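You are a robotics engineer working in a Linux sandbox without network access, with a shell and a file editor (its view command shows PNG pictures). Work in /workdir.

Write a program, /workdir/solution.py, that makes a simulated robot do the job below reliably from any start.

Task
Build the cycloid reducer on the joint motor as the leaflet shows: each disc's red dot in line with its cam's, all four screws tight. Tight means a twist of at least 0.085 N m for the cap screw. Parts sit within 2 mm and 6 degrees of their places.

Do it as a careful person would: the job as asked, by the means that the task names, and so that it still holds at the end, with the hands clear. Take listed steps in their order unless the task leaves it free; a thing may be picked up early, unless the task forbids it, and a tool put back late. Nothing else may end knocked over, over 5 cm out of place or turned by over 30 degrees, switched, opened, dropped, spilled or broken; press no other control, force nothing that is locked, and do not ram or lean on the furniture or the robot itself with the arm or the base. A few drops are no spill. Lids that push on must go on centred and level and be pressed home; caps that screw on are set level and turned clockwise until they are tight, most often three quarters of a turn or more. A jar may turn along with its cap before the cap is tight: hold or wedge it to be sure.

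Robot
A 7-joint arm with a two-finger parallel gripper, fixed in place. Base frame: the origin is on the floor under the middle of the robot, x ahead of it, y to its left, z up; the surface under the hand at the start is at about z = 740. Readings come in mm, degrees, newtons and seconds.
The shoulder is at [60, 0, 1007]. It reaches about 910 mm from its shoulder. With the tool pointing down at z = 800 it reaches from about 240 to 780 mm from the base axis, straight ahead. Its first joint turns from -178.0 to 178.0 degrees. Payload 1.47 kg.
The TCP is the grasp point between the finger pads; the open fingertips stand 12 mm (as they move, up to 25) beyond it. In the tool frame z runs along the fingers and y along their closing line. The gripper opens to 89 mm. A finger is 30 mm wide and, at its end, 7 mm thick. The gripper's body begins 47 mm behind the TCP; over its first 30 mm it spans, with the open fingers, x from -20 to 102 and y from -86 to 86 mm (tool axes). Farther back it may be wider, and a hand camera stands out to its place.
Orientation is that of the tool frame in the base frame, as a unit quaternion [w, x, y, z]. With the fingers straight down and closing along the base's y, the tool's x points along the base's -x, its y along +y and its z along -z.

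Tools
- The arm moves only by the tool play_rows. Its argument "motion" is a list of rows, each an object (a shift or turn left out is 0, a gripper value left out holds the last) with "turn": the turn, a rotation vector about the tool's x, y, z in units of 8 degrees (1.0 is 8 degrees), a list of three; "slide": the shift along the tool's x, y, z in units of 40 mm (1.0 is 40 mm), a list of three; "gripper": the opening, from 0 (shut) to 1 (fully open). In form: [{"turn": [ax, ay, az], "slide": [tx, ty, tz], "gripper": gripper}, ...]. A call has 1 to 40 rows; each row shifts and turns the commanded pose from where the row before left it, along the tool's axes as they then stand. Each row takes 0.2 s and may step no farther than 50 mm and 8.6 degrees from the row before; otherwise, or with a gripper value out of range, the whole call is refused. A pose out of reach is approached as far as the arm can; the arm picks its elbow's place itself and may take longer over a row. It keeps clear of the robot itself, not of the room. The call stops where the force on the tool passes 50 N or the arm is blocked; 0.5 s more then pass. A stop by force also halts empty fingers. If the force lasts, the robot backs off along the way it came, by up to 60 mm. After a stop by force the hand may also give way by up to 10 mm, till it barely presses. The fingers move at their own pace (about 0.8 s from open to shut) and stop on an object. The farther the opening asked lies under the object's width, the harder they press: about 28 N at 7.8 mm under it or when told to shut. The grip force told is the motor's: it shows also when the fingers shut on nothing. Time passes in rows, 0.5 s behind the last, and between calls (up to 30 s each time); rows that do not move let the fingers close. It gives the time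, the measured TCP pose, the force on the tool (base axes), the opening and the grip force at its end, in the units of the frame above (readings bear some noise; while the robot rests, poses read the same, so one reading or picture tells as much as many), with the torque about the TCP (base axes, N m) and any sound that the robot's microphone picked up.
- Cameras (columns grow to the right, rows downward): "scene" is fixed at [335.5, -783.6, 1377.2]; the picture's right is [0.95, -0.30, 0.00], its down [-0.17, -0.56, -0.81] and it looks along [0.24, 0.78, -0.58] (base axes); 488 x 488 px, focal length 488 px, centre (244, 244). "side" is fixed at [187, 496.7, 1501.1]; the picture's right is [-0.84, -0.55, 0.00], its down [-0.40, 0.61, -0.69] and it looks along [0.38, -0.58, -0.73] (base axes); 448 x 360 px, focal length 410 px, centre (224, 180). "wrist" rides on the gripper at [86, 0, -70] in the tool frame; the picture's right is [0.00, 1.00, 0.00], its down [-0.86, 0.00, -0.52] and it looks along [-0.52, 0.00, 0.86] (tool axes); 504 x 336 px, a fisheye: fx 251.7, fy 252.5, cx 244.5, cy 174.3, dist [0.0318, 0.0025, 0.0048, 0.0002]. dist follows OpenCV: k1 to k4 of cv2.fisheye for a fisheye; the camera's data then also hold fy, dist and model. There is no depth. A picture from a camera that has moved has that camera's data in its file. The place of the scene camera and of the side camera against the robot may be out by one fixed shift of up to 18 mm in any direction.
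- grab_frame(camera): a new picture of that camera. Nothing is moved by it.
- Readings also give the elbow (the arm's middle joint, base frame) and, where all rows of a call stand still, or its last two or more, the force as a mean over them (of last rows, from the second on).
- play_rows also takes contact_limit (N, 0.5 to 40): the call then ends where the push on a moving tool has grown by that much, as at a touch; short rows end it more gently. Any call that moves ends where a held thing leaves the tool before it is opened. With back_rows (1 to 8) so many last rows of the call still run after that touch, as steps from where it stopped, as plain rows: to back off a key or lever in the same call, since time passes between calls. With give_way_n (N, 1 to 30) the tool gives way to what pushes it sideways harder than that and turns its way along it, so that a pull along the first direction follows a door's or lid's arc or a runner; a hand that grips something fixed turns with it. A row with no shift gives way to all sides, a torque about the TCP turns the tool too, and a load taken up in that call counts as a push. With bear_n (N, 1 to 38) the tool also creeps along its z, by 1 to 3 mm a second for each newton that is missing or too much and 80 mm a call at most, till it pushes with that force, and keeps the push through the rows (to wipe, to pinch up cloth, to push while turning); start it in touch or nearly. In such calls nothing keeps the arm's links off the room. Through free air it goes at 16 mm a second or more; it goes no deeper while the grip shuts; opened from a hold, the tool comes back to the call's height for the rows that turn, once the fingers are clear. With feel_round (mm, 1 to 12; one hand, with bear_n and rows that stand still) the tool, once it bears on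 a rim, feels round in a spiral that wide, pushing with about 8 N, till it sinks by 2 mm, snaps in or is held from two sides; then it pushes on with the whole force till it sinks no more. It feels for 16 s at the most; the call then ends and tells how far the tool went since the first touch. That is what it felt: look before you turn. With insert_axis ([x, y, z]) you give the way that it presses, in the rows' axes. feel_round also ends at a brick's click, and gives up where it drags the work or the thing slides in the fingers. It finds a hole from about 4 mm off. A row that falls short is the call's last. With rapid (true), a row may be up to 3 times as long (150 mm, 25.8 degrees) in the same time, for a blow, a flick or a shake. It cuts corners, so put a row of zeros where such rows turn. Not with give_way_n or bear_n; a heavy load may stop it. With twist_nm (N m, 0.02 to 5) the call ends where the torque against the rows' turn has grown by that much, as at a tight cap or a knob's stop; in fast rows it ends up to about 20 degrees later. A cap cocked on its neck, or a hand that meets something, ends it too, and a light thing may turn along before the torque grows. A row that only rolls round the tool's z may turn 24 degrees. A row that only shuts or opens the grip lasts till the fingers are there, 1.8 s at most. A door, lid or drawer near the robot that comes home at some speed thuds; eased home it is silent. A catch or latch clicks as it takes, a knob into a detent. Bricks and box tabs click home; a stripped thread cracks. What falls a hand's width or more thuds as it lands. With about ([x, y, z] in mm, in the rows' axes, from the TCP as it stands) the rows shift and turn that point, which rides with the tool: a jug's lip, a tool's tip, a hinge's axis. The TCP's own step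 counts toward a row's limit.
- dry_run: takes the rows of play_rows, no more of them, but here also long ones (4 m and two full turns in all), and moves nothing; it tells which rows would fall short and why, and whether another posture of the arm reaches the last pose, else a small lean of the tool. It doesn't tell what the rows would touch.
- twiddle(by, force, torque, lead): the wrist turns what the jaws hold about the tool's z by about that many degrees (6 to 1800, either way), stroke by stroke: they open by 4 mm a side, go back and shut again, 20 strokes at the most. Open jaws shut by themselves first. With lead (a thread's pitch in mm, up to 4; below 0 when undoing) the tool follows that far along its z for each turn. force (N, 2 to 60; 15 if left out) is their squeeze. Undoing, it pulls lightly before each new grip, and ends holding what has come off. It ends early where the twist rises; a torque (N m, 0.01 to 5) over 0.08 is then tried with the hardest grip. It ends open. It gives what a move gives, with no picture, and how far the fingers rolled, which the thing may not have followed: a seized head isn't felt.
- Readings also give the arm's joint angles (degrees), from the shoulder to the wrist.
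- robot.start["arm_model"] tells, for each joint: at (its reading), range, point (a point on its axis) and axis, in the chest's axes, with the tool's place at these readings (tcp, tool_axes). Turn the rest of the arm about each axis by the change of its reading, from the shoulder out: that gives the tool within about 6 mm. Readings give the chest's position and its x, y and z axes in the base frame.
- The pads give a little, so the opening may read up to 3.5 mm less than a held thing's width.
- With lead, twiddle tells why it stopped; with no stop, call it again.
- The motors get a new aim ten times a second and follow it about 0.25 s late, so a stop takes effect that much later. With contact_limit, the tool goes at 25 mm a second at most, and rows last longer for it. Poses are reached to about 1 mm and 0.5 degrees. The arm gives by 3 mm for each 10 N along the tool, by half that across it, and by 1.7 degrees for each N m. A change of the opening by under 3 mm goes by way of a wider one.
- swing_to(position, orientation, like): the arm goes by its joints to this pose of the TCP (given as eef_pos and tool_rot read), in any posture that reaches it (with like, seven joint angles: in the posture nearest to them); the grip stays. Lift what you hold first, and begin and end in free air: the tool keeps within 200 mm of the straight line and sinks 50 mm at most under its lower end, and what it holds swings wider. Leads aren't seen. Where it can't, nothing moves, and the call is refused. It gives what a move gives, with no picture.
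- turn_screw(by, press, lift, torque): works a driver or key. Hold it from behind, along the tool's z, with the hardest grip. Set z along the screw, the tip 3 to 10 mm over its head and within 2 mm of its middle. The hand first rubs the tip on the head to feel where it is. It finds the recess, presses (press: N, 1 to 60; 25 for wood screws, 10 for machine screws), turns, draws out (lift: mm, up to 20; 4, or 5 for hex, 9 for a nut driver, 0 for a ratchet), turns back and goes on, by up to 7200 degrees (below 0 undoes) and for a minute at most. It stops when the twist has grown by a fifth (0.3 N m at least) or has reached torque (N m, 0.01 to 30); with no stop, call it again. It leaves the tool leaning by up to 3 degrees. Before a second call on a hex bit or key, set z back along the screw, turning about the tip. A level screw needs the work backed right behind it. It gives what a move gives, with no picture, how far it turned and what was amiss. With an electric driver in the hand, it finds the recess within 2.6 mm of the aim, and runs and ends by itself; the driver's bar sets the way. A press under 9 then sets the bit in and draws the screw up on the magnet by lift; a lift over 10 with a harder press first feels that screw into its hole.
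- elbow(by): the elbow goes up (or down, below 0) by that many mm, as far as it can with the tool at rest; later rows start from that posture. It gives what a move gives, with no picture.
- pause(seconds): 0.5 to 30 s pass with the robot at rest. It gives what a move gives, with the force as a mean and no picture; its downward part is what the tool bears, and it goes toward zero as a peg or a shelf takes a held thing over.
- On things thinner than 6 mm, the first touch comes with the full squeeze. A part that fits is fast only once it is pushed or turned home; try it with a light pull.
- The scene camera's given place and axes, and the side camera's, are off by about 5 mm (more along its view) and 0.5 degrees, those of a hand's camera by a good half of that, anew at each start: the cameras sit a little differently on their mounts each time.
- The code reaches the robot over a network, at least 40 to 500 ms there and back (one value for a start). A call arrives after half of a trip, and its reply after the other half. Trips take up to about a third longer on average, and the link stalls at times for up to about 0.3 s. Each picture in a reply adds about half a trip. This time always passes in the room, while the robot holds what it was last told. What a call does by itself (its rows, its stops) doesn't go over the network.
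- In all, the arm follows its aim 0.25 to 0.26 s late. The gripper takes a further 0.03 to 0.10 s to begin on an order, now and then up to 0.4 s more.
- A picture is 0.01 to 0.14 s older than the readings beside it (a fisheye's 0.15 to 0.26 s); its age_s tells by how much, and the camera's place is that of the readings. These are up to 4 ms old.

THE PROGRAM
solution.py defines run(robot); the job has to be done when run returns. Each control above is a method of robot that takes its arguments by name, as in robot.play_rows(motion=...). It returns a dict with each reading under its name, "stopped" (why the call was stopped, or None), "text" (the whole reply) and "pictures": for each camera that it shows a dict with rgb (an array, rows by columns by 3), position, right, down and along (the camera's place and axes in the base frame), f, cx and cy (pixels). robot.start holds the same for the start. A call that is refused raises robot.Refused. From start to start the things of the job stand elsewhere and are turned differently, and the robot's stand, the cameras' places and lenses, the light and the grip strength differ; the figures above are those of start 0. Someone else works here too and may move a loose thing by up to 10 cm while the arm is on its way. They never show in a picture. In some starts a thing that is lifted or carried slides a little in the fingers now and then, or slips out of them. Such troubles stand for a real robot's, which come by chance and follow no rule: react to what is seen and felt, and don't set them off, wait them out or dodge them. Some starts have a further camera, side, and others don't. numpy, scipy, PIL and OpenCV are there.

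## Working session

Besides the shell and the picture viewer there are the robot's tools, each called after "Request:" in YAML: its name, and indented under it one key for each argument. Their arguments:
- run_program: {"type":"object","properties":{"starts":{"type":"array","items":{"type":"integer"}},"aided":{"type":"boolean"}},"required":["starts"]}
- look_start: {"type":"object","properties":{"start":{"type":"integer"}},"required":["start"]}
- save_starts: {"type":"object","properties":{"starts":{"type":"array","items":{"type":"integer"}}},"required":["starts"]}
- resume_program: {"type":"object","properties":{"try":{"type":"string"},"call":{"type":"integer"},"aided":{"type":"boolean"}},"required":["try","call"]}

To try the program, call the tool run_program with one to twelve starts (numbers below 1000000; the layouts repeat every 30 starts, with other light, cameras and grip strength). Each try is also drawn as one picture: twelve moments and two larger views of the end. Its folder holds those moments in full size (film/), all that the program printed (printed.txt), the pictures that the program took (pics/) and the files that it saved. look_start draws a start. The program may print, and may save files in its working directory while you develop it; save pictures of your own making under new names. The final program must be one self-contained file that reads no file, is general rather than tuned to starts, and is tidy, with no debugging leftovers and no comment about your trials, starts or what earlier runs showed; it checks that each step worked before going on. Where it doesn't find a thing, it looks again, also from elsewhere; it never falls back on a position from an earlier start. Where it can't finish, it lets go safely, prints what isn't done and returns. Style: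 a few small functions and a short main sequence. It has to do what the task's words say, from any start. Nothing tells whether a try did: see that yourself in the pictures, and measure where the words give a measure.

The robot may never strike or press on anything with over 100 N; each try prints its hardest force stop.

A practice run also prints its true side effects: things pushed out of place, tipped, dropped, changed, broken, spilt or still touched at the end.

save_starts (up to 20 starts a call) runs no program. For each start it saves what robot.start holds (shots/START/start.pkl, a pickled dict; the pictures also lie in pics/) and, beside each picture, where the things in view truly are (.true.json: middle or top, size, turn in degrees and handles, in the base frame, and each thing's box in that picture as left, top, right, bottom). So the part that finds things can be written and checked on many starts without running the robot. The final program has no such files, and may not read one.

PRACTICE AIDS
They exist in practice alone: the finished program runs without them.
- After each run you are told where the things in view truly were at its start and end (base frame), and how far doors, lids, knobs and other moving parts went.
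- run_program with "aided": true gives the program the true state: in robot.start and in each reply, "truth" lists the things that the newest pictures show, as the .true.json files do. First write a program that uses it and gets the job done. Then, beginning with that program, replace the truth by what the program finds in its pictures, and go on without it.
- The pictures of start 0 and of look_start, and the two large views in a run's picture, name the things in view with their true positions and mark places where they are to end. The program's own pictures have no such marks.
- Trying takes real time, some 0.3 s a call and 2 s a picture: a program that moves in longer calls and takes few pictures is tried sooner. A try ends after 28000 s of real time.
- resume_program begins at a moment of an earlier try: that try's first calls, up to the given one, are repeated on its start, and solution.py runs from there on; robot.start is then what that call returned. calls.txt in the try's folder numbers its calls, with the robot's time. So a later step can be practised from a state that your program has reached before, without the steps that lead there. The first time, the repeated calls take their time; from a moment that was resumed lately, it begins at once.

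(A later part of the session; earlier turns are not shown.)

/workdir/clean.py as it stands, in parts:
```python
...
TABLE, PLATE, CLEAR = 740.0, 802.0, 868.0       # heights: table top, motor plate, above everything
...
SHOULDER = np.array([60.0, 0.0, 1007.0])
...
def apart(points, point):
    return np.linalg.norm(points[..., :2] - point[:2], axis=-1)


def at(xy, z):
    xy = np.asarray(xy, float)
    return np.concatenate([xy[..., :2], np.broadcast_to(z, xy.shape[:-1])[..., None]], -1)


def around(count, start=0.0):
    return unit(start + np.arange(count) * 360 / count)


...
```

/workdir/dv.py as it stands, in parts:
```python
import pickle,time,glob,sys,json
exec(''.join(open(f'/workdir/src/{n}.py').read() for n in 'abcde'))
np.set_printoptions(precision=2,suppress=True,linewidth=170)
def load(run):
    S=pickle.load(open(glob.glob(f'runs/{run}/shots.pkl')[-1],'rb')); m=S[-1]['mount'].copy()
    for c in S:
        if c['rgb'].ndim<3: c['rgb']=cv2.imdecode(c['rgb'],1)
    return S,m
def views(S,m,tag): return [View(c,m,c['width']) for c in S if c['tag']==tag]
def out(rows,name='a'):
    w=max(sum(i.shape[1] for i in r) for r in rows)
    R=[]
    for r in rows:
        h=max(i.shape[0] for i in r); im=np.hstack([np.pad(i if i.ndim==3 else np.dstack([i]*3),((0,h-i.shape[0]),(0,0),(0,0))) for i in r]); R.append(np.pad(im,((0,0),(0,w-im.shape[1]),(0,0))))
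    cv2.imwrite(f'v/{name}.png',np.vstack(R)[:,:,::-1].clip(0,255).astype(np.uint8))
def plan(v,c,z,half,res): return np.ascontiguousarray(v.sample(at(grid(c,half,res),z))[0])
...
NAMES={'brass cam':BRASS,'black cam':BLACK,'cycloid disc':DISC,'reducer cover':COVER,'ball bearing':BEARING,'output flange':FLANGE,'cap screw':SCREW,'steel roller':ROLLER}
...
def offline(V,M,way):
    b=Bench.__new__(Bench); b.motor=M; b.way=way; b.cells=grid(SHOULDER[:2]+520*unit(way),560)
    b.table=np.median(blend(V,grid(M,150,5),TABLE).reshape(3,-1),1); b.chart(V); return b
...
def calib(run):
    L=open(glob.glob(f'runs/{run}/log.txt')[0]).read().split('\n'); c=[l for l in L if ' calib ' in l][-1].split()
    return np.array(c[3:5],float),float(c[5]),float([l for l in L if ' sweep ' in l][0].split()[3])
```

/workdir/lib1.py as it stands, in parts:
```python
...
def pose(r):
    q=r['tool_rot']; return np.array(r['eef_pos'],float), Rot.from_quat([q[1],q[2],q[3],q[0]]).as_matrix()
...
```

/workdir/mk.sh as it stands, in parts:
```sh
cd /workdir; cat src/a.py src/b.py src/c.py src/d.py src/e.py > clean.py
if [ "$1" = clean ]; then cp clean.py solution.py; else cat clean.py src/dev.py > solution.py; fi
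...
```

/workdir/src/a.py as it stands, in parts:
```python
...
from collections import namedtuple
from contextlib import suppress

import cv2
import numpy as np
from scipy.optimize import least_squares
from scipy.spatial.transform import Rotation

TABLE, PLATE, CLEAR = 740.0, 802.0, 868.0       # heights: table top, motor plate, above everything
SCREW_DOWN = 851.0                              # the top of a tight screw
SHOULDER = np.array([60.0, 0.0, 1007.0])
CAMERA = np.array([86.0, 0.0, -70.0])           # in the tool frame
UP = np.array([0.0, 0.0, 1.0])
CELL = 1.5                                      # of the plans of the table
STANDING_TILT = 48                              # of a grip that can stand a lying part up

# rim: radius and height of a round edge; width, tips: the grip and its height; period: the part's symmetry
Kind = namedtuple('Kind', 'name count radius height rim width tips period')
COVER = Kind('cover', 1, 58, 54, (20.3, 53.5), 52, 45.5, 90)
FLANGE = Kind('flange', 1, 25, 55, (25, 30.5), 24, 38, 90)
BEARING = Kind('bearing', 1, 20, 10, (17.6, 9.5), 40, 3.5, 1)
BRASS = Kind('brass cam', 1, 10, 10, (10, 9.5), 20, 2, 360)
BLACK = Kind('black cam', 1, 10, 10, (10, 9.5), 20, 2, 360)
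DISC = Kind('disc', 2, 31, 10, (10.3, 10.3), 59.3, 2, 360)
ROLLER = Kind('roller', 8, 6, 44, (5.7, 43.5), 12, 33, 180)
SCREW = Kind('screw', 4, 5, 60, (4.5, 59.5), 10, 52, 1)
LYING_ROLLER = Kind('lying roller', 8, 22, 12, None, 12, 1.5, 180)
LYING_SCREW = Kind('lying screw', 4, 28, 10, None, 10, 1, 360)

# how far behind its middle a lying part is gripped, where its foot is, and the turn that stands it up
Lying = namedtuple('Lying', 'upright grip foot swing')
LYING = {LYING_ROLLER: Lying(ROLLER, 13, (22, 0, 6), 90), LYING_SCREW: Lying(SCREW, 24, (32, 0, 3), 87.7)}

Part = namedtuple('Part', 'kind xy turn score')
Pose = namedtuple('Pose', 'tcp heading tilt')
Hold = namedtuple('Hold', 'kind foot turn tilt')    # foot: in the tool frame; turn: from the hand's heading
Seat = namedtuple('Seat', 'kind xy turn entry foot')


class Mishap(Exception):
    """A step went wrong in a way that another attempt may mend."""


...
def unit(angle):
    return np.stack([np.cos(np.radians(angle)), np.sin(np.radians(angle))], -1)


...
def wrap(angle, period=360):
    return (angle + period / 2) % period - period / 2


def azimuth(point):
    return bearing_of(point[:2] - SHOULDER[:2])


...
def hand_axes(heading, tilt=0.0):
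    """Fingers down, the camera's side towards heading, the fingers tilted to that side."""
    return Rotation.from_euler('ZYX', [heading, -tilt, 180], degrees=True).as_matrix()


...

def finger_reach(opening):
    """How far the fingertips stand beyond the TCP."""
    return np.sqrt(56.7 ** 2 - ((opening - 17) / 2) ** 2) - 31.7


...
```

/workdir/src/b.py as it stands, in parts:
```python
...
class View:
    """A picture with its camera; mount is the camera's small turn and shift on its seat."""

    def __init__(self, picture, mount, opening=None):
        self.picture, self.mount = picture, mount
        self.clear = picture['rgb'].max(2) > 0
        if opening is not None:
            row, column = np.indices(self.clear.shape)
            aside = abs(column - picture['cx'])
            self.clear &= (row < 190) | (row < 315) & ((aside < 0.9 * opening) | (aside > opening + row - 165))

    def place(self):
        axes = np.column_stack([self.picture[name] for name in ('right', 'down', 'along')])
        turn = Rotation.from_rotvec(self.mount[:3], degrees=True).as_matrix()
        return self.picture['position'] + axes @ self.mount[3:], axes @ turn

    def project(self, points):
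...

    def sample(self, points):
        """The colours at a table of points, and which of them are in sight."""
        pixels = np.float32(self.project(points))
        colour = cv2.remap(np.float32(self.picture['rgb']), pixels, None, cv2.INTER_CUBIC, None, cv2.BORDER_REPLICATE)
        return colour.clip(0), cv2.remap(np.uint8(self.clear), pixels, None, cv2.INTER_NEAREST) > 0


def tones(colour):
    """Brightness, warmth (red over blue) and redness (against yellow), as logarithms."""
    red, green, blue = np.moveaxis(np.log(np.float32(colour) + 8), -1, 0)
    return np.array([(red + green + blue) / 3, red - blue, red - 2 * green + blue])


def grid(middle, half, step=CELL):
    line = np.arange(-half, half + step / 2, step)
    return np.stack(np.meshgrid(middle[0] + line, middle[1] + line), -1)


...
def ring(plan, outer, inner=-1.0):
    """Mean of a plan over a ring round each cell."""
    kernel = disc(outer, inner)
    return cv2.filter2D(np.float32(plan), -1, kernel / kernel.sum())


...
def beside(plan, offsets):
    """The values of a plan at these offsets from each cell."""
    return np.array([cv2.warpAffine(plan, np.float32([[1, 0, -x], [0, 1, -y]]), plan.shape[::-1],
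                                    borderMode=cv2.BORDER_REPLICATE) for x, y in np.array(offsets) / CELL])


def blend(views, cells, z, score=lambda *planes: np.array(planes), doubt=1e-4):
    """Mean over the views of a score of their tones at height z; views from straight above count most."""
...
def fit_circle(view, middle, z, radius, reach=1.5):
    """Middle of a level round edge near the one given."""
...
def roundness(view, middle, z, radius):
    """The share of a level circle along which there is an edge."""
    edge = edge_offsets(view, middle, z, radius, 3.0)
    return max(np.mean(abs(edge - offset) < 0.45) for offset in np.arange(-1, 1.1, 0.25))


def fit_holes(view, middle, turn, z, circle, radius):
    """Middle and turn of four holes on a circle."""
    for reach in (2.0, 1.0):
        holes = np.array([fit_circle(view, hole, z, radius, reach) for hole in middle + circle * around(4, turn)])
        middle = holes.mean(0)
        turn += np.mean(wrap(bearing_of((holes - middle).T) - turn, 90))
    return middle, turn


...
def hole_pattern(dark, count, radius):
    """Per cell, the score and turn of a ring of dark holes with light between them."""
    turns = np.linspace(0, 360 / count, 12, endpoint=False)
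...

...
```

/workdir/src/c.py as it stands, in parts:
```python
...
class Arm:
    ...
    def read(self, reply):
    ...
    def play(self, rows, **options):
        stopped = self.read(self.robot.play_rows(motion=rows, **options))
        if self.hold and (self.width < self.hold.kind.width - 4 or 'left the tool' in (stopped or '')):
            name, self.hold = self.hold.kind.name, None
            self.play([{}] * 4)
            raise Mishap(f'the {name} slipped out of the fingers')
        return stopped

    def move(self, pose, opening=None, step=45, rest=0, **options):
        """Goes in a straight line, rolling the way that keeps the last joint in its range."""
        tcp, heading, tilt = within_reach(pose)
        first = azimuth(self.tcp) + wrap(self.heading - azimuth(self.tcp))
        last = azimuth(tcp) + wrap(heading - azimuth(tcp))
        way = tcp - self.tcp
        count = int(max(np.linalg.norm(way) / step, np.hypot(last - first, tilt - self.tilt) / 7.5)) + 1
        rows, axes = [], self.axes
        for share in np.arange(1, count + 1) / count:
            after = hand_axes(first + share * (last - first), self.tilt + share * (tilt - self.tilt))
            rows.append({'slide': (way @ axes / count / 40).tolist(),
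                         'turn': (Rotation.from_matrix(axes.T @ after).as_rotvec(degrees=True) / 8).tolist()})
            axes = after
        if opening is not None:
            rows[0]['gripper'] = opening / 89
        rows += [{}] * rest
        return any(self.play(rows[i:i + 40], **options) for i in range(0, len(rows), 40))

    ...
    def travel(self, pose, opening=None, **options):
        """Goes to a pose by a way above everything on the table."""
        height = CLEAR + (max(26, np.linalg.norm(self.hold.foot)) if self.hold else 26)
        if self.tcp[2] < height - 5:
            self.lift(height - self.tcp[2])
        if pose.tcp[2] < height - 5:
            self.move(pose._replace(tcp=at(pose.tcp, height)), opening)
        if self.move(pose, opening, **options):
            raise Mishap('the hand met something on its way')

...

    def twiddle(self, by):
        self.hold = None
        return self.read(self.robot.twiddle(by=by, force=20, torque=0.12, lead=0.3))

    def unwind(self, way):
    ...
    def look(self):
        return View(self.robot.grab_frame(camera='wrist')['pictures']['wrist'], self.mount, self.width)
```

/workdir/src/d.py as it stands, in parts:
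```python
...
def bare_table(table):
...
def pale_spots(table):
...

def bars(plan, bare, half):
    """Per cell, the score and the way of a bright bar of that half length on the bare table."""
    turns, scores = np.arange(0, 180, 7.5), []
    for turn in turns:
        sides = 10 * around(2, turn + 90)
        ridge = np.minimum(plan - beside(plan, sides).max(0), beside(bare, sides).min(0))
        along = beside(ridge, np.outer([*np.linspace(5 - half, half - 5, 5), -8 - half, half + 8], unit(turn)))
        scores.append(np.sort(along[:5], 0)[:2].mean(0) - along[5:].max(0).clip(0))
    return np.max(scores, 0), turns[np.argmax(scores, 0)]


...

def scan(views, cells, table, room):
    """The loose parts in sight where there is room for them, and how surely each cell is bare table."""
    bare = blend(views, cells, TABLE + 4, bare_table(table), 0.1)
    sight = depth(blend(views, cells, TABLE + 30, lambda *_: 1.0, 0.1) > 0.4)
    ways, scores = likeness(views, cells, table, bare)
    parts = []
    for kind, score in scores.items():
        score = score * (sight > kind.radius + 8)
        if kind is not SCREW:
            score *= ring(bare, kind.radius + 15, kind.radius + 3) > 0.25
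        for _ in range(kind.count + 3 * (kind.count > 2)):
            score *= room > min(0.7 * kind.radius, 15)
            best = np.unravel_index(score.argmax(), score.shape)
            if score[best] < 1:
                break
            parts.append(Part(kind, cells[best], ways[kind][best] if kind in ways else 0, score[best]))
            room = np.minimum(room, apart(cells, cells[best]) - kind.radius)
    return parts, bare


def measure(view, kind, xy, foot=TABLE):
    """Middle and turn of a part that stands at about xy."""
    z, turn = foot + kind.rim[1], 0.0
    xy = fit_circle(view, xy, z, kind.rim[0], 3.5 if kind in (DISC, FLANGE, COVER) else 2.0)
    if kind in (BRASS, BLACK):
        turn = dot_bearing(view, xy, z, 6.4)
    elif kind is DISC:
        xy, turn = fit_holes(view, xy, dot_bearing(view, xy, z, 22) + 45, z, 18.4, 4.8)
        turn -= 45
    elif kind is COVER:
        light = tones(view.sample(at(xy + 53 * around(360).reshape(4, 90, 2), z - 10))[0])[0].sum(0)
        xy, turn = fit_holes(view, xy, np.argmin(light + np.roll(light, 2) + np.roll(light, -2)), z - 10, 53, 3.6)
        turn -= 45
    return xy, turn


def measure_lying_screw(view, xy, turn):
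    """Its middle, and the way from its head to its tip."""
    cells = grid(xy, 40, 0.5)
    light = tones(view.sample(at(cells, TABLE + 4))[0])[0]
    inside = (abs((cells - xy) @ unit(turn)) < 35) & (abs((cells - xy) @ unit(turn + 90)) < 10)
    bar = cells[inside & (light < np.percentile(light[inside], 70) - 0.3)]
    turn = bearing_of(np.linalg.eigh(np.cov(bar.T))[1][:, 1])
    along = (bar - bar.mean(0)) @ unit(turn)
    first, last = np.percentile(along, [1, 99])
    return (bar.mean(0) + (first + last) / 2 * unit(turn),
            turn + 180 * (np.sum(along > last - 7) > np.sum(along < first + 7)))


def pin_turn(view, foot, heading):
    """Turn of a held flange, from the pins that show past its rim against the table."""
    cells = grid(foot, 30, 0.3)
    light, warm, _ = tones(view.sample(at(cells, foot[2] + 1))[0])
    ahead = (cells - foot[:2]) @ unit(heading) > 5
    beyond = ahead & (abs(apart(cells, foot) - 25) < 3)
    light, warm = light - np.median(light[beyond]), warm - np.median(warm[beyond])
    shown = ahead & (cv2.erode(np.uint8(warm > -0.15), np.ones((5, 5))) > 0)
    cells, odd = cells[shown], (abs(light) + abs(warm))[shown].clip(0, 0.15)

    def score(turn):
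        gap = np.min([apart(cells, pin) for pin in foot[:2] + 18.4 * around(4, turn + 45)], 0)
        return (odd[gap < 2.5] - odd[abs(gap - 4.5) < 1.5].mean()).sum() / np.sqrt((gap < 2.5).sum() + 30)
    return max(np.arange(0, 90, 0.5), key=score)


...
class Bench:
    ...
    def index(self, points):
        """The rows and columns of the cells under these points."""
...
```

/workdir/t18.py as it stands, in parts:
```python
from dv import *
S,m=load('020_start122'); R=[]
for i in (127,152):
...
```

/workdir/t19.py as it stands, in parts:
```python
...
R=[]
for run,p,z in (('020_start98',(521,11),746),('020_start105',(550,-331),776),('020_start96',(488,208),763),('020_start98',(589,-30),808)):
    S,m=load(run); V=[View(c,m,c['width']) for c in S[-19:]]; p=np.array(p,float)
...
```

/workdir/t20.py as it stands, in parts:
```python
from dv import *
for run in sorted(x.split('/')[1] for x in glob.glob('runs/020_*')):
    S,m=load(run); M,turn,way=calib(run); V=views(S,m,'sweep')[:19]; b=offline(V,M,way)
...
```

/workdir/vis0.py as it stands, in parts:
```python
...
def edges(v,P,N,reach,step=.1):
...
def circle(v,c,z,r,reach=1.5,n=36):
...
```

```bash
cd /workdir && cat > t21.py <<'E'
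from dv import *
R=[]
for run,p,z in (('020_start94',(502,235),788),('020_start105',(408,-39),784),('020_start96',(264,279),750)):
    S,m=load(run); V=[View(c,m,c['width']) for c in S[:19]]; p=np.array(p,float)
    V=[v for v in V if v.sample(at(grid(p,2,2),z))[1].all()]
    V.sort(key=lambda v:apart(v.place()[0],p)); print([int(apart(v.place()[0],p)) for v in V])
    R.append([plan(v,p,z,70,.5) for v in V[:4]])
out(R)
E
python3 t21.py; grep -h "chart\|502\|50[01].\. 23" runs/020_start94/log.txt | cut -c1-330; grep -m3 "chart\|round" runs/020_start96/log.txt | cut -c1-300; grep -h "408\|409" runs/020_start105/log.txt | grep "round\|find" | cut -c1-200; python3 - <<'E'
import json
for s in range(30):
    T=json.load(open(f'/workdir/shots/{s}/pics/000_scene.true.json'))['things']
    print(s,[(t['name'][-6:],t['centre'][2],t['tilt']) for t in T if 'roller' in t['name'] and t['centre'][2]!=762],end='; ')
E
```

```text
[21, 163, 190, 236, 361, 516, 622]
[52, 106, 188, 246, 248, 304, 327, 368, 379]
[69, 96, 207, 235, 266, 294, 340, 365, 382, 412]
  87.6 #56 chart cov[677 -214]2.2 fla[553 -218]2.0 bea[445 -241]2.0 bra[440 205]4.5 bla[530 13]1.9 dis[635 143]2.8 dis[458 -44]2.1 rol[605 305]1.8 rol[701 73]1.8 rol[599 256]1.8 rol[679 259]1.8 rol[464 265]1.8 rol[626 40]1.8 rol[757 164]1.8 rol[404 392]1.3 rol[404 358]1.2 rol[404 382]1.2 rol[404 347]1.2 scr[544 -322]1.6 scr[545 
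 255.3 #141 chart cov[677 -214]2.1 fla[553 -218]1.9 bea[445 -241]2.0 bla[529 14]2.0 dis[682 212]2.8 dis[458 -44]2.2 rol[599 254]1.8 rol[626 41]1.8 rol[703 73]1.8 rol[677 259]1.8 rol[755 163]1.8 rol[607 305]1.8 rol[464 265]1.8 rol[503 235]1.7 rol[409 355]1.4 rol[409 343]1.3 rol[409 328]1.3 scr[544 -323]1.5 scr[500 -367]1.5 scr[54
 919.4 #502   find roller [502.4 235.0] 0.0 shot 102 true [-0.4 0.0 766.0] 91.0 0 (744.0 788.0)
 919.4 #502   pose [502.4 235.0 797.9] rel 32 t 0 risk 0.00
 929.3 #508     free [502.5 234.1 798.9] F [0.4 -0.1 -0.2]
1345.9 #684     free [502.0 -322.6 828.4] F [-0.4 0.4 0.4]
  64.7 #56 chart cov[491 408]2.2 fla[343 234]1.6 bea[413 295]2.4 bra[259 282]2.6 bla[527 294]2.0 dis[211 570]2.1 dis[-14 604]1.8 rol[304 486]1.8 rol[371 460]1.8 rol[278 316]1.8 rol[242 343]1.8 rol[260 507]1.8 rol[454 324]1.8 rol[268 649]1.8 rol[314 717]1.8 scr[472 156]1.7 scr[440 124]1.7 scr[472 94]
 102.3 #62   round [258.7 282.0] shot 27 bra[4.5 -1.5]2.3 rol[16.5 33.0]1.8 rol[-13.5 58.5]1.8 rol[-48.0 -46.5]1.4
 138.1 #88   round [210.7 570.0] shot 31 dis[-1.5 0.0]1.9
2409.8 #1275   round [540.3 -336.6] shot 323 rol[19.5 6.0]1.8 scr[1.5 -7.5]1.5 scr[7.5 3.0]1.4 scr[13.5 13.5]1.4
0 []; 1 []; 2 []; 3 []; 4 [('roller', 766.0, 0)]; 5 [('roller', 746.0, 90)]; 6 []; 7 [('roller', 746.0, 90), ('roller', 746.0, 90)]; 8 []; 9 []; 10 [('roller', 746.0, 90)]; 11 []; 12 [('roller', 748.0, 96)]; 13 []; 14 [('roller', 746.0, 90)]; 15 []; 16 []; 17 []; 18 [('roller', 746.0, 90)]; 19 []; 20 []; 21 []; 22 []; 23 []; 24 []; 25 []; 26 []; 27 []; 28 []; 29 []; 
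```

View /workdir/v/a.png

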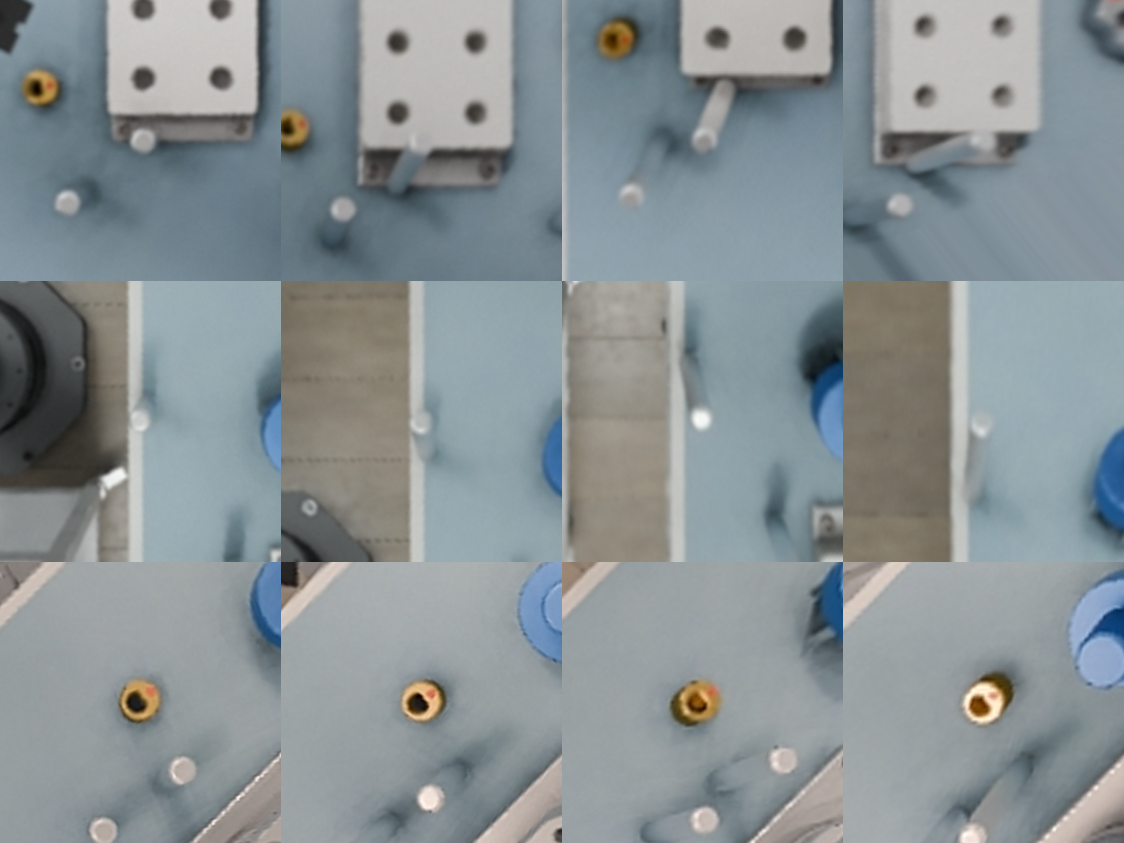

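```bash
cd /workdir && grep -n "chart" runs/020_start105/log.txt | cut -c1-420 | head -5; cat > t22.py <<'E'
from dv import *
import os
D=[]
for run in sorted(x.split('/')[1] for x in glob.glob('runs/020_*')+glob.glob('runs/019_*')):
    S,m=load(run); M,turn,way=calib(run); n=18 if run<'020' else 19; W=[c for c in S if c['tag']=='sweep']
    for k in range(min(3,len(W)//n) if run.endswith(('105','94','122','99')) else 1):
        C=W[k*n:k*n+n]; V=[View(c,m,c['width']) for c in C]; b=offline(V,M,way)
        T={}
        for c in C:
            for t in c['truth']: T[(t['name'],*np.round(np.array(t['centre'][:2])/8))]=t
        T=list(T.values())
        sc=blend(V,b.cells,TABLE+44,pale_spots(b.table),0.1)/0.095
        bare = blend(V, b.cells, TABLE + 4, bare_table(b.table), 0.1)
        ok=b.usable&(ring(bare,21,9)>.25)&(apart(b.cells,M)>60)&(apart(b.cells,SHOULDER)<866)
        true=[np.array(t['centre']) for t in T if 'roller' in t['name'] and t['tilt']<5 and t['centre'][2]<770]
        for t in T:
            if t['name'] in NAMES: ok&=apart(b.cells,np.array(t['centre']))>NAMES[t['name']].radius+(18 if t['tilt']>5 else 6)
        D.append((run,k,np.float32(sc),ok,[b.index(t) for t in true]))
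pickle.dump(D,open('v/rol.pkl','wb'))
E
python3 t22.py; cat > t23.py <<'E'
from dv import *
D=pickle.load(open('v/rol.pkl','rb'))
def pair(s,r):
    B=beside(s,r*around(24)); return np.minimum(B[:12],B[12:]).max(0).clip(0)
for name,f in dict(plain=lambda s:s,ring3=lambda s:ring(s,3),any13=lambda s:s-beside(s,13*around(24)).max(0).clip(0)*.7,pair=lambda s:s-pair(s,13),r3any=lambda s:ring(s,3)-.7*ring(beside(s,15*around(24)).max(0).clip(0),2),r2pair=lambda s:ring(s,2)-pair(s,12)).items():
    tr=[];fa=[]
    for run,k,sc,ok,true in D:
        s=f(sc); tr+=[s[i-3:i+4,j-3:j+4].max() for i,j in true]; fa.append((s*ok).max())
    print(name,'true',np.sort(tr)[:9],'false',np.sort(fa)[::-1][:12])
E
python3 t23.py
```

```text
4:  89.9 #56 chart cov[702 -310]1.6 fla[497 -29]1.7 bea[534 -209]2.2 bra[461 292]1.7 bla[762 -188]2.2 dis[642 67]1.9 dis[749 134]1.9 rol[648 -220]1.8 rol[734 4]1.8 rol[458 58]1.8 rol[771 -14]1.8 rol[647 236]1.8 rol[585 307]1.8 rol[623 1]1.6 rol[587 -530]1.3 rol[549 -530]1.3 rol[600 -530]1.2 rol[564 -530]1.2 scr[545 -367]1.7 scr[500 -323]1.7 scr[543 -323]1.6 scr[501 -367]1.6 scr[650 -533]1.1 scr[614 -533]1.1 scr[531 -
66: 426.7 #246 chart cov[702 -310]1.4 fla[497 -31]1.6 bea[534 -209]2.2 dis[777 46]2.0 lyi[758 -7]1.2 rol[647 -221]1.8 rol[585 305]1.8 rol[459 58]1.8 rol[647 235]1.8 rol[624 1]1.7 scr[545 -323]1.7 scr[545 -367]1.7 scr[500 -367]1.7 scr[500 -323]1.5
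80: 537.8 #307 chart cov[702 -310]2.0 fla[497 -29]1.7 bea[534 -209]2.3 dis[779 38]1.8 lyi[785 -28]1.5 rol[647 -220]1.8 rol[458 58]1.8 rol[647 235]1.7 rol[585 307]1.7 rol[624 2]1.6 rol[666 -523]1.2 rol[405 -40]1.1 rol[681 -523]1.1 rol[633 -523]1.1 rol[651 -523]1.1 rol[695 -523]1.0 scr[545 -323]1.7 scr[501 -367]1.7 scr[500 -323]1.6 scr[543 -367]1.6
213:1227.3 #701 chart cov[702 -310]1.6 fla[497 -29]1.7 bea[534 -209]2.2 lyi[756 -5]1.2 rol[533 -530]1.3 rol[521 -530]1.2 rol[551 -530]1.2 rol[611 -530]1.2 rol[626 -530]1.1 rol[651 -530]1.1 rol[600 -530]1.1 rol[561 -530]1.0 rol[588 -530]1.0 rol[573 -530]1.0 rol[641 -530]1.0 scr[545 -367]1.7 scr[501 -323]1.7 scr[543 -325]1.6 scr[501 -367]1.6
228:1354.4 #767 chart cov[702 -310]1.4 fla[497 -31]1.6 bea[534 -209]2.2 lyi[585 88]1.4 scr[543 -323]1.7 scr[543 -367]1.7 scr[500 -367]1.7 scr[500 -323]1.6
Still running in the background as job /tmp/bash_jobs.1000/5b10fac2c07f (pid 6188).
```

```bash
tail -6 /tmp/bash_jobs.1000/5b10fac2c07f/stdout; cat /tmp/bash_jobs.1000/5b10fac2c07f/stderr | tail -3
```

```text
plain true [0.68 0.78 0.79 0.84 1.03 1.06 1.14 1.15 1.2 ] false [1.36 1.3  1.27 1.27 1.26 1.25 1.22 1.2  1.18 1.13 1.11 1.08]
ring3 true [0.54 0.54 0.58 0.58 0.66 0.9  0.9  0.94 0.98] false [0.73 0.72 0.71 0.71 0.69 0.69 0.69 0.68 0.65 0.65 0.63 0.63]
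any13 true [0.68 0.76 0.79 0.84 0.84 0.95 1.02 1.15 1.2 ] false [0.98 0.94 0.88 0.84 0.8  0.78 0.74 0.73 0.73 0.72 0.71 0.71]
pair true [0.68 0.78 0.79 0.84 1.03 1.06 1.14 1.15 1.2 ] false [1.17 1.16 1.13 1.11 1.08 1.04 1.03 0.99 0.96 0.95 0.94 0.9 ]
r3any true [0.42 0.54 0.55 0.58 0.58 0.64 0.68 0.81 0.93] false [0.64 0.54 0.52 0.51 0.46 0.44 0.43 0.42 0.39 0.39 0.37 0.36]
r2pair true [0.63 0.68 0.7  0.74 0.91 1.   1.01 1.03 1.13] false [0.89 0.88 0.86 0.81 0.78 0.77 0.76 0.74 0.73 0.73 0.69 0.68]
```

```bash
cd /workdir && cp -r src src_020 && python3 - <<'E'
a=open('src/a.py').read(); b=open('src/b.py').read(); c=open('src/c.py').read(); d=open('src/d.py').read()
def sub(s,old,new):
    assert s.count(old)==1,(s.count(old),old); return s.replace(old,new)
def between(s,start,end,new):
    i=s.index(start); j=s.index(end,i); return s[:i]+new+s[j:]

# ---- a
a=sub(a,"from contextlib import suppress\n","from contextlib import suppress\nfrom itertools import product\n")
a=between(a,"TABLE, PLATE, CLEAR","class Mishap",'''TABLE, PLATE, CLEAR = 740.0, 802.0, 868.0       # heights: table top, motor plate, above everything
SHOULDER = np.array([60.0, 0.0, 1007.0])
CAMERA = np.array([86.0, 0.0, -70.0])           # in the tool frame
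UP = np.array([0.0, 0.0, 1.0])
CELL = 1.5                                      # of the plans of the table
TILTS = (-42, 60)                               # beyond these the camera or the wrist meets the table
SLANTS = ((0, 0), (0, 9), (0, -9), (15, -12), (25, -12), (35, -12), (48, -12), (60, -12))   # tilt, place on the pads

# rim: radius and height of a round edge; width, tips: the grip and its height; period: the part's symmetry;
# body: cylinders (radius, from, to); waists: (height, width) of the grips on it when it has tipped over
Kind = namedtuple('Kind', 'name count radius height rim width tips period body waists')
COVER = Kind('cover', 1, 58, 54, (20.3, 53.5), 52, 45.5, 90, ((52, 0, 43), (26, 43, 54)), ((50, 52),))
FLANGE = Kind('flange', 1, 25, 55, (25, 30.5), 24, 38, 90, ((25, 19, 31), (12, 31, 55)), ((25, 50), (45, 24)))
BEARING = Kind('bearing', 1, 20, 10, (17.6, 9.5), 40, 3.5, 1, ((20, 0, 10),), ((5, 40),))
BRASS = Kind('brass cam', 1, 10, 10, (10, 9.5), 20, 2, 360, ((10, 0, 10),), ((5, 20),))
BLACK = BRASS._replace(name='black cam')
DISC = Kind('disc', 2, 31, 10, (10.3, 10.3), 59.3, 2, 360, ((29, 0, 10),), ((5, 59.3),))
ROLLER = Kind('roller', 8, 6, 44, (5.7, 43.5), 12, 33, 180, ((6, 0, 44),), ((35, 12), (22, 12)))
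SCREW = Kind('screw', 4, 5, 56, (4.5, 55.5), 10, 48, 1, ((3, 0, 50), (5, 50, 56)), ((53, 10), (28, 6)))
LYING_ROLLER = ROLLER._replace(radius=22)

Part = namedtuple('Part', 'kind xy z turn lean score')      # its middle; a leaning one's foot points along turn
Pose = namedtuple('Pose', 'tcp heading tilt')
Grasp = namedtuple('Grasp', 'cost pose opening part use rest')  # use: fit, stand or lay; rest: tilt to set it down
Hold = namedtuple('Hold', 'kind width rims turn use rest')  # rims: in the tool frame; turn: from the hand's heading
Seat = namedtuple('Seat', 'kind xy turn entry foot')


''')
a=sub(a,"def finger_reach(opening):",'''def standing(kind, xy, foot, turn=0.0, score=np.inf):
    return Part(kind, xy, foot + kind.height / 2, turn, 0.0, score)


def rims(part):
    """The middles of a part's foot and top, then points round its edges."""
    kind = part.kind
    points = [at((0, 0), 0), at((0, 0), kind.height),
              *(at(radius * around(12), end) for radius, *ends in kind.body for end in ends)]
    return at(part.xy, part.z) + (kind.height / 2 * UP - np.vstack(points)) @ hand_axes(part.turn, part.lean).T


def finger_reach(opening):''')

# ---- b
b=sub(b,"def fit_holes(",'''def find_circle(view, middle, z, radius):
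    """Middle of a level round edge that may lie some mm off."""
    fits = [fit_circle(view, start, z, radius, 2.5) for start in (middle, *(middle + 3.5 * around(6)))]
    return max(fits, key=lambda xy: roundness(view, xy, z, radius))


def fit_holes(''')
b=sub(b,'''    def __init__(self, picture, mount, opening=None):
        self.picture, self.mount = picture, mount
''','''    def __init__(self, picture, mount, opening=None, pose=None):
        self.picture, self.mount, self.opening, self.pose = picture, mount, opening, pose
''')
b=sub(b,'''    def sample(self, points):''','''    def mask(self, points):
        """Takes the part of the picture that these points span out of sight."""
        hull = cv2.convexHull(np.int32(self.project(points)))
        self.clear = cv2.fillConvexPoly(np.uint8(self.clear), hull, 0) > 0

    def sample(self, points):''')

# ---- c
c=sub(c,"self.width < self.hold.kind.width - 4","self.width < self.hold.width - 3")
c=sub(c,'''        first = azimuth(self.tcp) + wrap(self.heading - azimuth(self.tcp))
''','''        rolled = azimuth(self.tcp) - self.reply['joint angles'][6]
        first = rolled + wrap(self.heading - rolled)
''')
c=sub(c,'''        height = CLEAR + (max(26, np.linalg.norm(self.hold.foot)) if self.hold else 26)
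''','''        height = CLEAR + 26
        if self.hold:
            hanging = np.vstack([self.hold.rims @ axes.T for axes in (self.axes, hand_axes(0, pose.tilt))])
            height = max(height, CLEAR - hanging[:, 2].min())
''')
c=sub(c,'''    def twiddle(self, by):
        self.hold = None
        return self.read(self.robot.twiddle(by=by, force=20, torque=0.12, lead=0.3))
''','''    def twiddle(self, by, force=20, torque=0.1):
        """Turns a screw with the fingers; tells whether the twist rose to that torque."""
        self.hold = None
        return 'torque asked for' in (self.read(self.robot.twiddle(by=by, force=force, torque=torque, lead=0.3)) or '')
''')
c=sub(c,'''        return View(self.robot.grab_frame(camera='wrist')['pictures']['wrist'], self.mount, self.width)
''','''        picture = self.robot.grab_frame(camera='wrist')['pictures']['wrist']
        return View(picture, self.mount, self.width, Pose(self.tcp, self.heading, self.tilt))

    def look_from(self, pose, opening=89):
        self.travel(pose, opening, rest=2)
        return self.look()
''')
open('src/a.py','w').write(a); open('src/b.py','w').write(b); open('src/c.py','w').write(c)

# ---- d
d=between(d,"def bars(","def scan(",'''def bars(plan, bare):
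    """Per cell, the score and the way of a bright bar like a roller on the bare table."""
    turns, scores = np.arange(0, 180, 7.5), []
    for turn in turns:
        sides = 10 * around(2, turn + 90)
        ridge = np.minimum(plan - beside(plan, sides).max(0), beside(bare, sides).min(0))
        along = beside(ridge, np.outer([*np.linspace(-17, 17, 5), -30, 30], unit(turn)))
        scores.append(np.sort(along[:5], 0)[:2].mean(0) - along[5:].max(0).clip(0))
    return np.max(scores, 0), turns[np.argmax(scores, 0)]


def likeness(views, cells, table, bare):
    """For each kind, how much each cell looks like the middle of one (1 is just enough); the lying rollers' ways."""
    light, warm, red = blend(views, cells, TABLE + 10)
    flange_warm, collar_light = blend(views, cells, TABLE + 31)[1], blend(views, cells, TABLE + 54)[0]
    holes = hole_pattern(-ring(light, 3), 4, 18.4)[0]
    pale_bars, ways = bars(ring(warm + light / 2, 3), bare)
    spots = blend(views, cells, TABLE + 44, pale_spots(table), 0.1)
    return ways, {
        COVER: (ring(collar_light, 40, 23) - ring(collar_light, 19)) / 0.7,
        FLANGE: (ring(flange_warm, 34, 28) - ring(flange_warm, 24)) / 0.35,
        BEARING: (ring(red, 18, 14) - np.maximum(ring(red, 10), ring(red, 26, 22))) / 0.15,
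        BRASS: np.minimum(ring(red, 18, 13) - ring(red, 9), ring(warm, 9) - ring(warm, 18, 13)) / 0.08,
        BLACK: np.minimum(ring(light, 17, 13) - ring(light, 9), 6 * (ring(red, 9, 3) - ring(red, 17, 12))) / 0.42,
        DISC: np.minimum(holes, 3 * (ring(warm, 27, 12) - ring(warm, 38, 33))) / 0.24,
        LYING_ROLLER: pale_bars / 0.22,
        ROLLER: (ring(spots, 3) - 0.7 * ring(beside(spots, 15 * around(24)).max(0).clip(0), 2)) / 0.04,
        SCREW: blend(views, cells, TABLE + 60, dark_spots, 0.1) / 0.55}


''')
d=sub(d,'''            parts.append(Part(kind, cells[best], ways[kind][best] if kind in ways else 0, score[best]))
''','''            parts.append(Part(ROLLER, cells[best], TABLE + 6, ways[best], 90, score[best]) if kind is LYING_ROLLER
                         else standing(kind, cells[best], TABLE + 4 * (kind is SCREW), score=score[best]))
''')
d=sub(d,"def measure(view, kind, xy, foot=TABLE):","def measure(view, kind, xy, foot):")
d=sub(d,"    xy = fit_circle(view, xy, z, kind.rim[0], 3.5 if kind in (DISC, FLANGE, COVER) else 2.0)\n","    xy = find_circle(view, xy, z, kind.rim[0])\n")
d=between(d,"def measure_lying_screw(","def pin_turn(","")
open('src/d.py','w').write(d)
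E
cat > src/s.py <<'E'
def changes(pairs, cells, table):
    """Per level (3 mm apart, from the table up) and cell, how far the pairs of views agree that a thing is new."""
    levels, plane = np.arange(TABLE, CLEAR + 10, 3), TABLE + 35
    total = np.zeros((len(levels), *cells.shape[:2], 2), np.float32)
    for new, old in pairs:
        (colour, seen), (before, known) = new.sample(at(cells, plane)), old.sample(at(cells, plane))
        colour, before, eye = tones(colour), tones(before), new.place()[0]
        share = seen * known * np.exp(-(apart(cells, eye) / (eye[2] - plane)) ** 2)
        difference = colour - before
        difference -= np.median(difference[:, share > 0.1], 1)[:, None, None]
        amount = (np.linalg.norm(difference.T / [0.25, 0.1, 0.1], axis=2).T - 0.3).clip(0, 1)
        amount *= bare_table(table)(*before) | ~bare_table(table)(*colour)
        plan, under = np.float32(np.dstack([amount * share, share])), (eye[:2] - cells[0, 0]) / CELL
        for level, z in zip(total, levels):
            scale = (eye[2] - z) / (eye[2] - plane)
            level += cv2.warpAffine(plan, np.c_[scale * np.eye(2), (1 - scale) * under], plan.shape[1::-1])
    return total[..., 0] / (total[..., 1] + 0.3)


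def probes(kind, random):
    """Points just inside and just outside a part's surface, in its own frame."""
    points = random.uniform(-1, 1, (20000, 3)) * [kind.radius + 6, kind.radius + 6, kind.height / 2 + 6]
    out, up = np.hypot(*points.T[:2]), kind.height / 2 - points[:, 2]
    beyond = np.min([np.max([out - radius, low - up, up - high], 0) for radius, low, high in kind.body], 0)
    return points[(beyond > -4) & (beyond < -0.5)][:200], points[(beyond > 1.5) & (beyond < 5.5)][:300]


def fit_stray(kind, volume, cells):
    """The place and lean of a part that best explain the changes, by a random search that narrows."""
    random = np.random.default_rng(0)
    inside, outside = probes(kind, random)
    corner, steps = at(cells[0, 0], TABLE), np.array([CELL, CELL, 3])

    def score(states):
        axes = Rotation.from_euler('ZYX', states[:, 3:] @ [[1, 0, 0], [0, -1, 0]] + [0, 0, 180], degrees=True)
        spots = [states[:, :3, None] + axes.as_matrix() @ points.T for points in (inside, outside)]
        full, empty = (map_coordinates(volume, ((spot.swapaxes(1, 2) - corner) / steps).T[::-1], order=1, mode='nearest')
                       for spot in spots)
        return full.mean(0) - empty.mean(0) - (TABLE - spots[0][:, 2].min(1)).clip(0) / 30

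    weight = volume.ravel().astype(float) ** 6
    seeds = np.unravel_index(random.choice(len(weight), 6000, p=weight / weight.sum()), volume.shape)
    states = np.c_[corner + np.transpose(seeds[::-1]) * steps, random.uniform(0, 1, (6000, 2)) * [360, 180]]
    for spread in np.geomspace(0.25 * (kind.radius + kind.height), 0.3, 14):
        best = states[np.argsort(score(states))[-int(10 + 15 * spread):]]
        states = np.vstack([best, random.choice(best, 1500) + random.normal(0, spread, (1500, 5)) * [1, 1, 1, 4, 4]])
    x, y, z, turn, lean = best[-1]
    lean = wrap(lean, 180 * len(kind.body))
    return Part(kind, np.array([x, y]), z, turn + 180 * (lean < 0), abs(lean), score(best)[-1])


E
sed -i 's/^from scipy.optimize import least_squares/from scipy.ndimage import map_coordinates\nfrom scipy.optimize import least_squares/' src/a.py
cat > t24.py <<'E'
import pickle,time,glob,sys,json
src=''.join(open(f'/workdir/src/{n}.py').read() for n in 'abcds'); exec(src)
dv=open('dv.py').read().split('\n'); exec('\n'.join(dv[2:]))
R=[]
for run,k,kind,true in (('020_start98',3,ROLLER,(521,11,746,67,90)),('020_start105',6,SCREW,(550,-331,776,-32,87)),('020_start96',3,FLANGE,(470,215,763,-137,120)),('019_start92',3,ROLLER,None),('020_start105',3,ROLLER,None),('020_start122',0,ROLLER,None)):
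    S,m=load(run); M,turn,way=calib(run); n=18 if run<'020' else 19; W=views(S,m,'sweep')
    if len(W)<k*n+n or k==0: print(run,len(W)); continue
    cells=grid(SHOULDER[:2]+520*unit(way),560); table=np.median(blend(W[:n],grid(M,150,5),TABLE).reshape(3,-1),1)
    for v in W[:n]: v.mask(np.vstack([at(M+66*around(12),z) for z in (PLATE,860)]))
    t=time.time(); vol=changes(zip(W[k*n:k*n+n],W[:n]),cells,table); t1=time.time(); p=fit_stray(kind,vol,cells)
    print(run,M,p[1:],true,'%.1f %.1f'%(t1-t,time.time()-t1))
    im=np.dstack([vol.max(0)*255]*3).astype(np.uint8); cv2.circle(im,tuple(np.int32((p.xy-cells[0,0])/CELL)),30,(255,0,0),1); R.append(cv2.resize(im,None,fx=.8,fy=.8))
out([R[:3],R[3:]])
E
python3 t24.py
```

```text
020_start98 [606.55 -70.36] (array([ 499.58, -528.34]), np.float64(891.2334356673457), np.float64(111.5985181893568), np.float64(0.5601151591939129), np.float64(0.4048942029476166)) (521, 11, 746, 67, 90) 8.6 3.5
020_start105 [606.83 -70.22] (array([ 500.39, -324.06]), np.float64(775.9753447828939), np.float64(277.7658135326705), np.float64(5.367859577235578), np.float64(0.4933456778526306)) (550, -331, 776, -32, 87) 9.1 3.6
020_start96 [337.28 379.36] (array([510.16, 202.02]), np.float64(870.2510526070404), np.float64(364.75905752507964), np.float64(76.40222084807635), np.float64(0.24025045335292816)) (470, 215, 763, -137, 120) 8.3 3.4
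019_start92 [406.96 330.29] (array([344.53, 709.12]), np.float64(761.0523470882647), np.float64(460.0390594227222), np.float64(29.9627238083373), np.float64(0.4162296652793884)) None 6.9 3.1
020_start105 [606.83 -70.22] (array([610.71,  71.32]), np.float64(883.8237176589898), np.float64(20.26630839635393), np.float64(4.356944441560799), np.float64(0.4140293300151825)) None 7.5 3.2
020_start122 57
```

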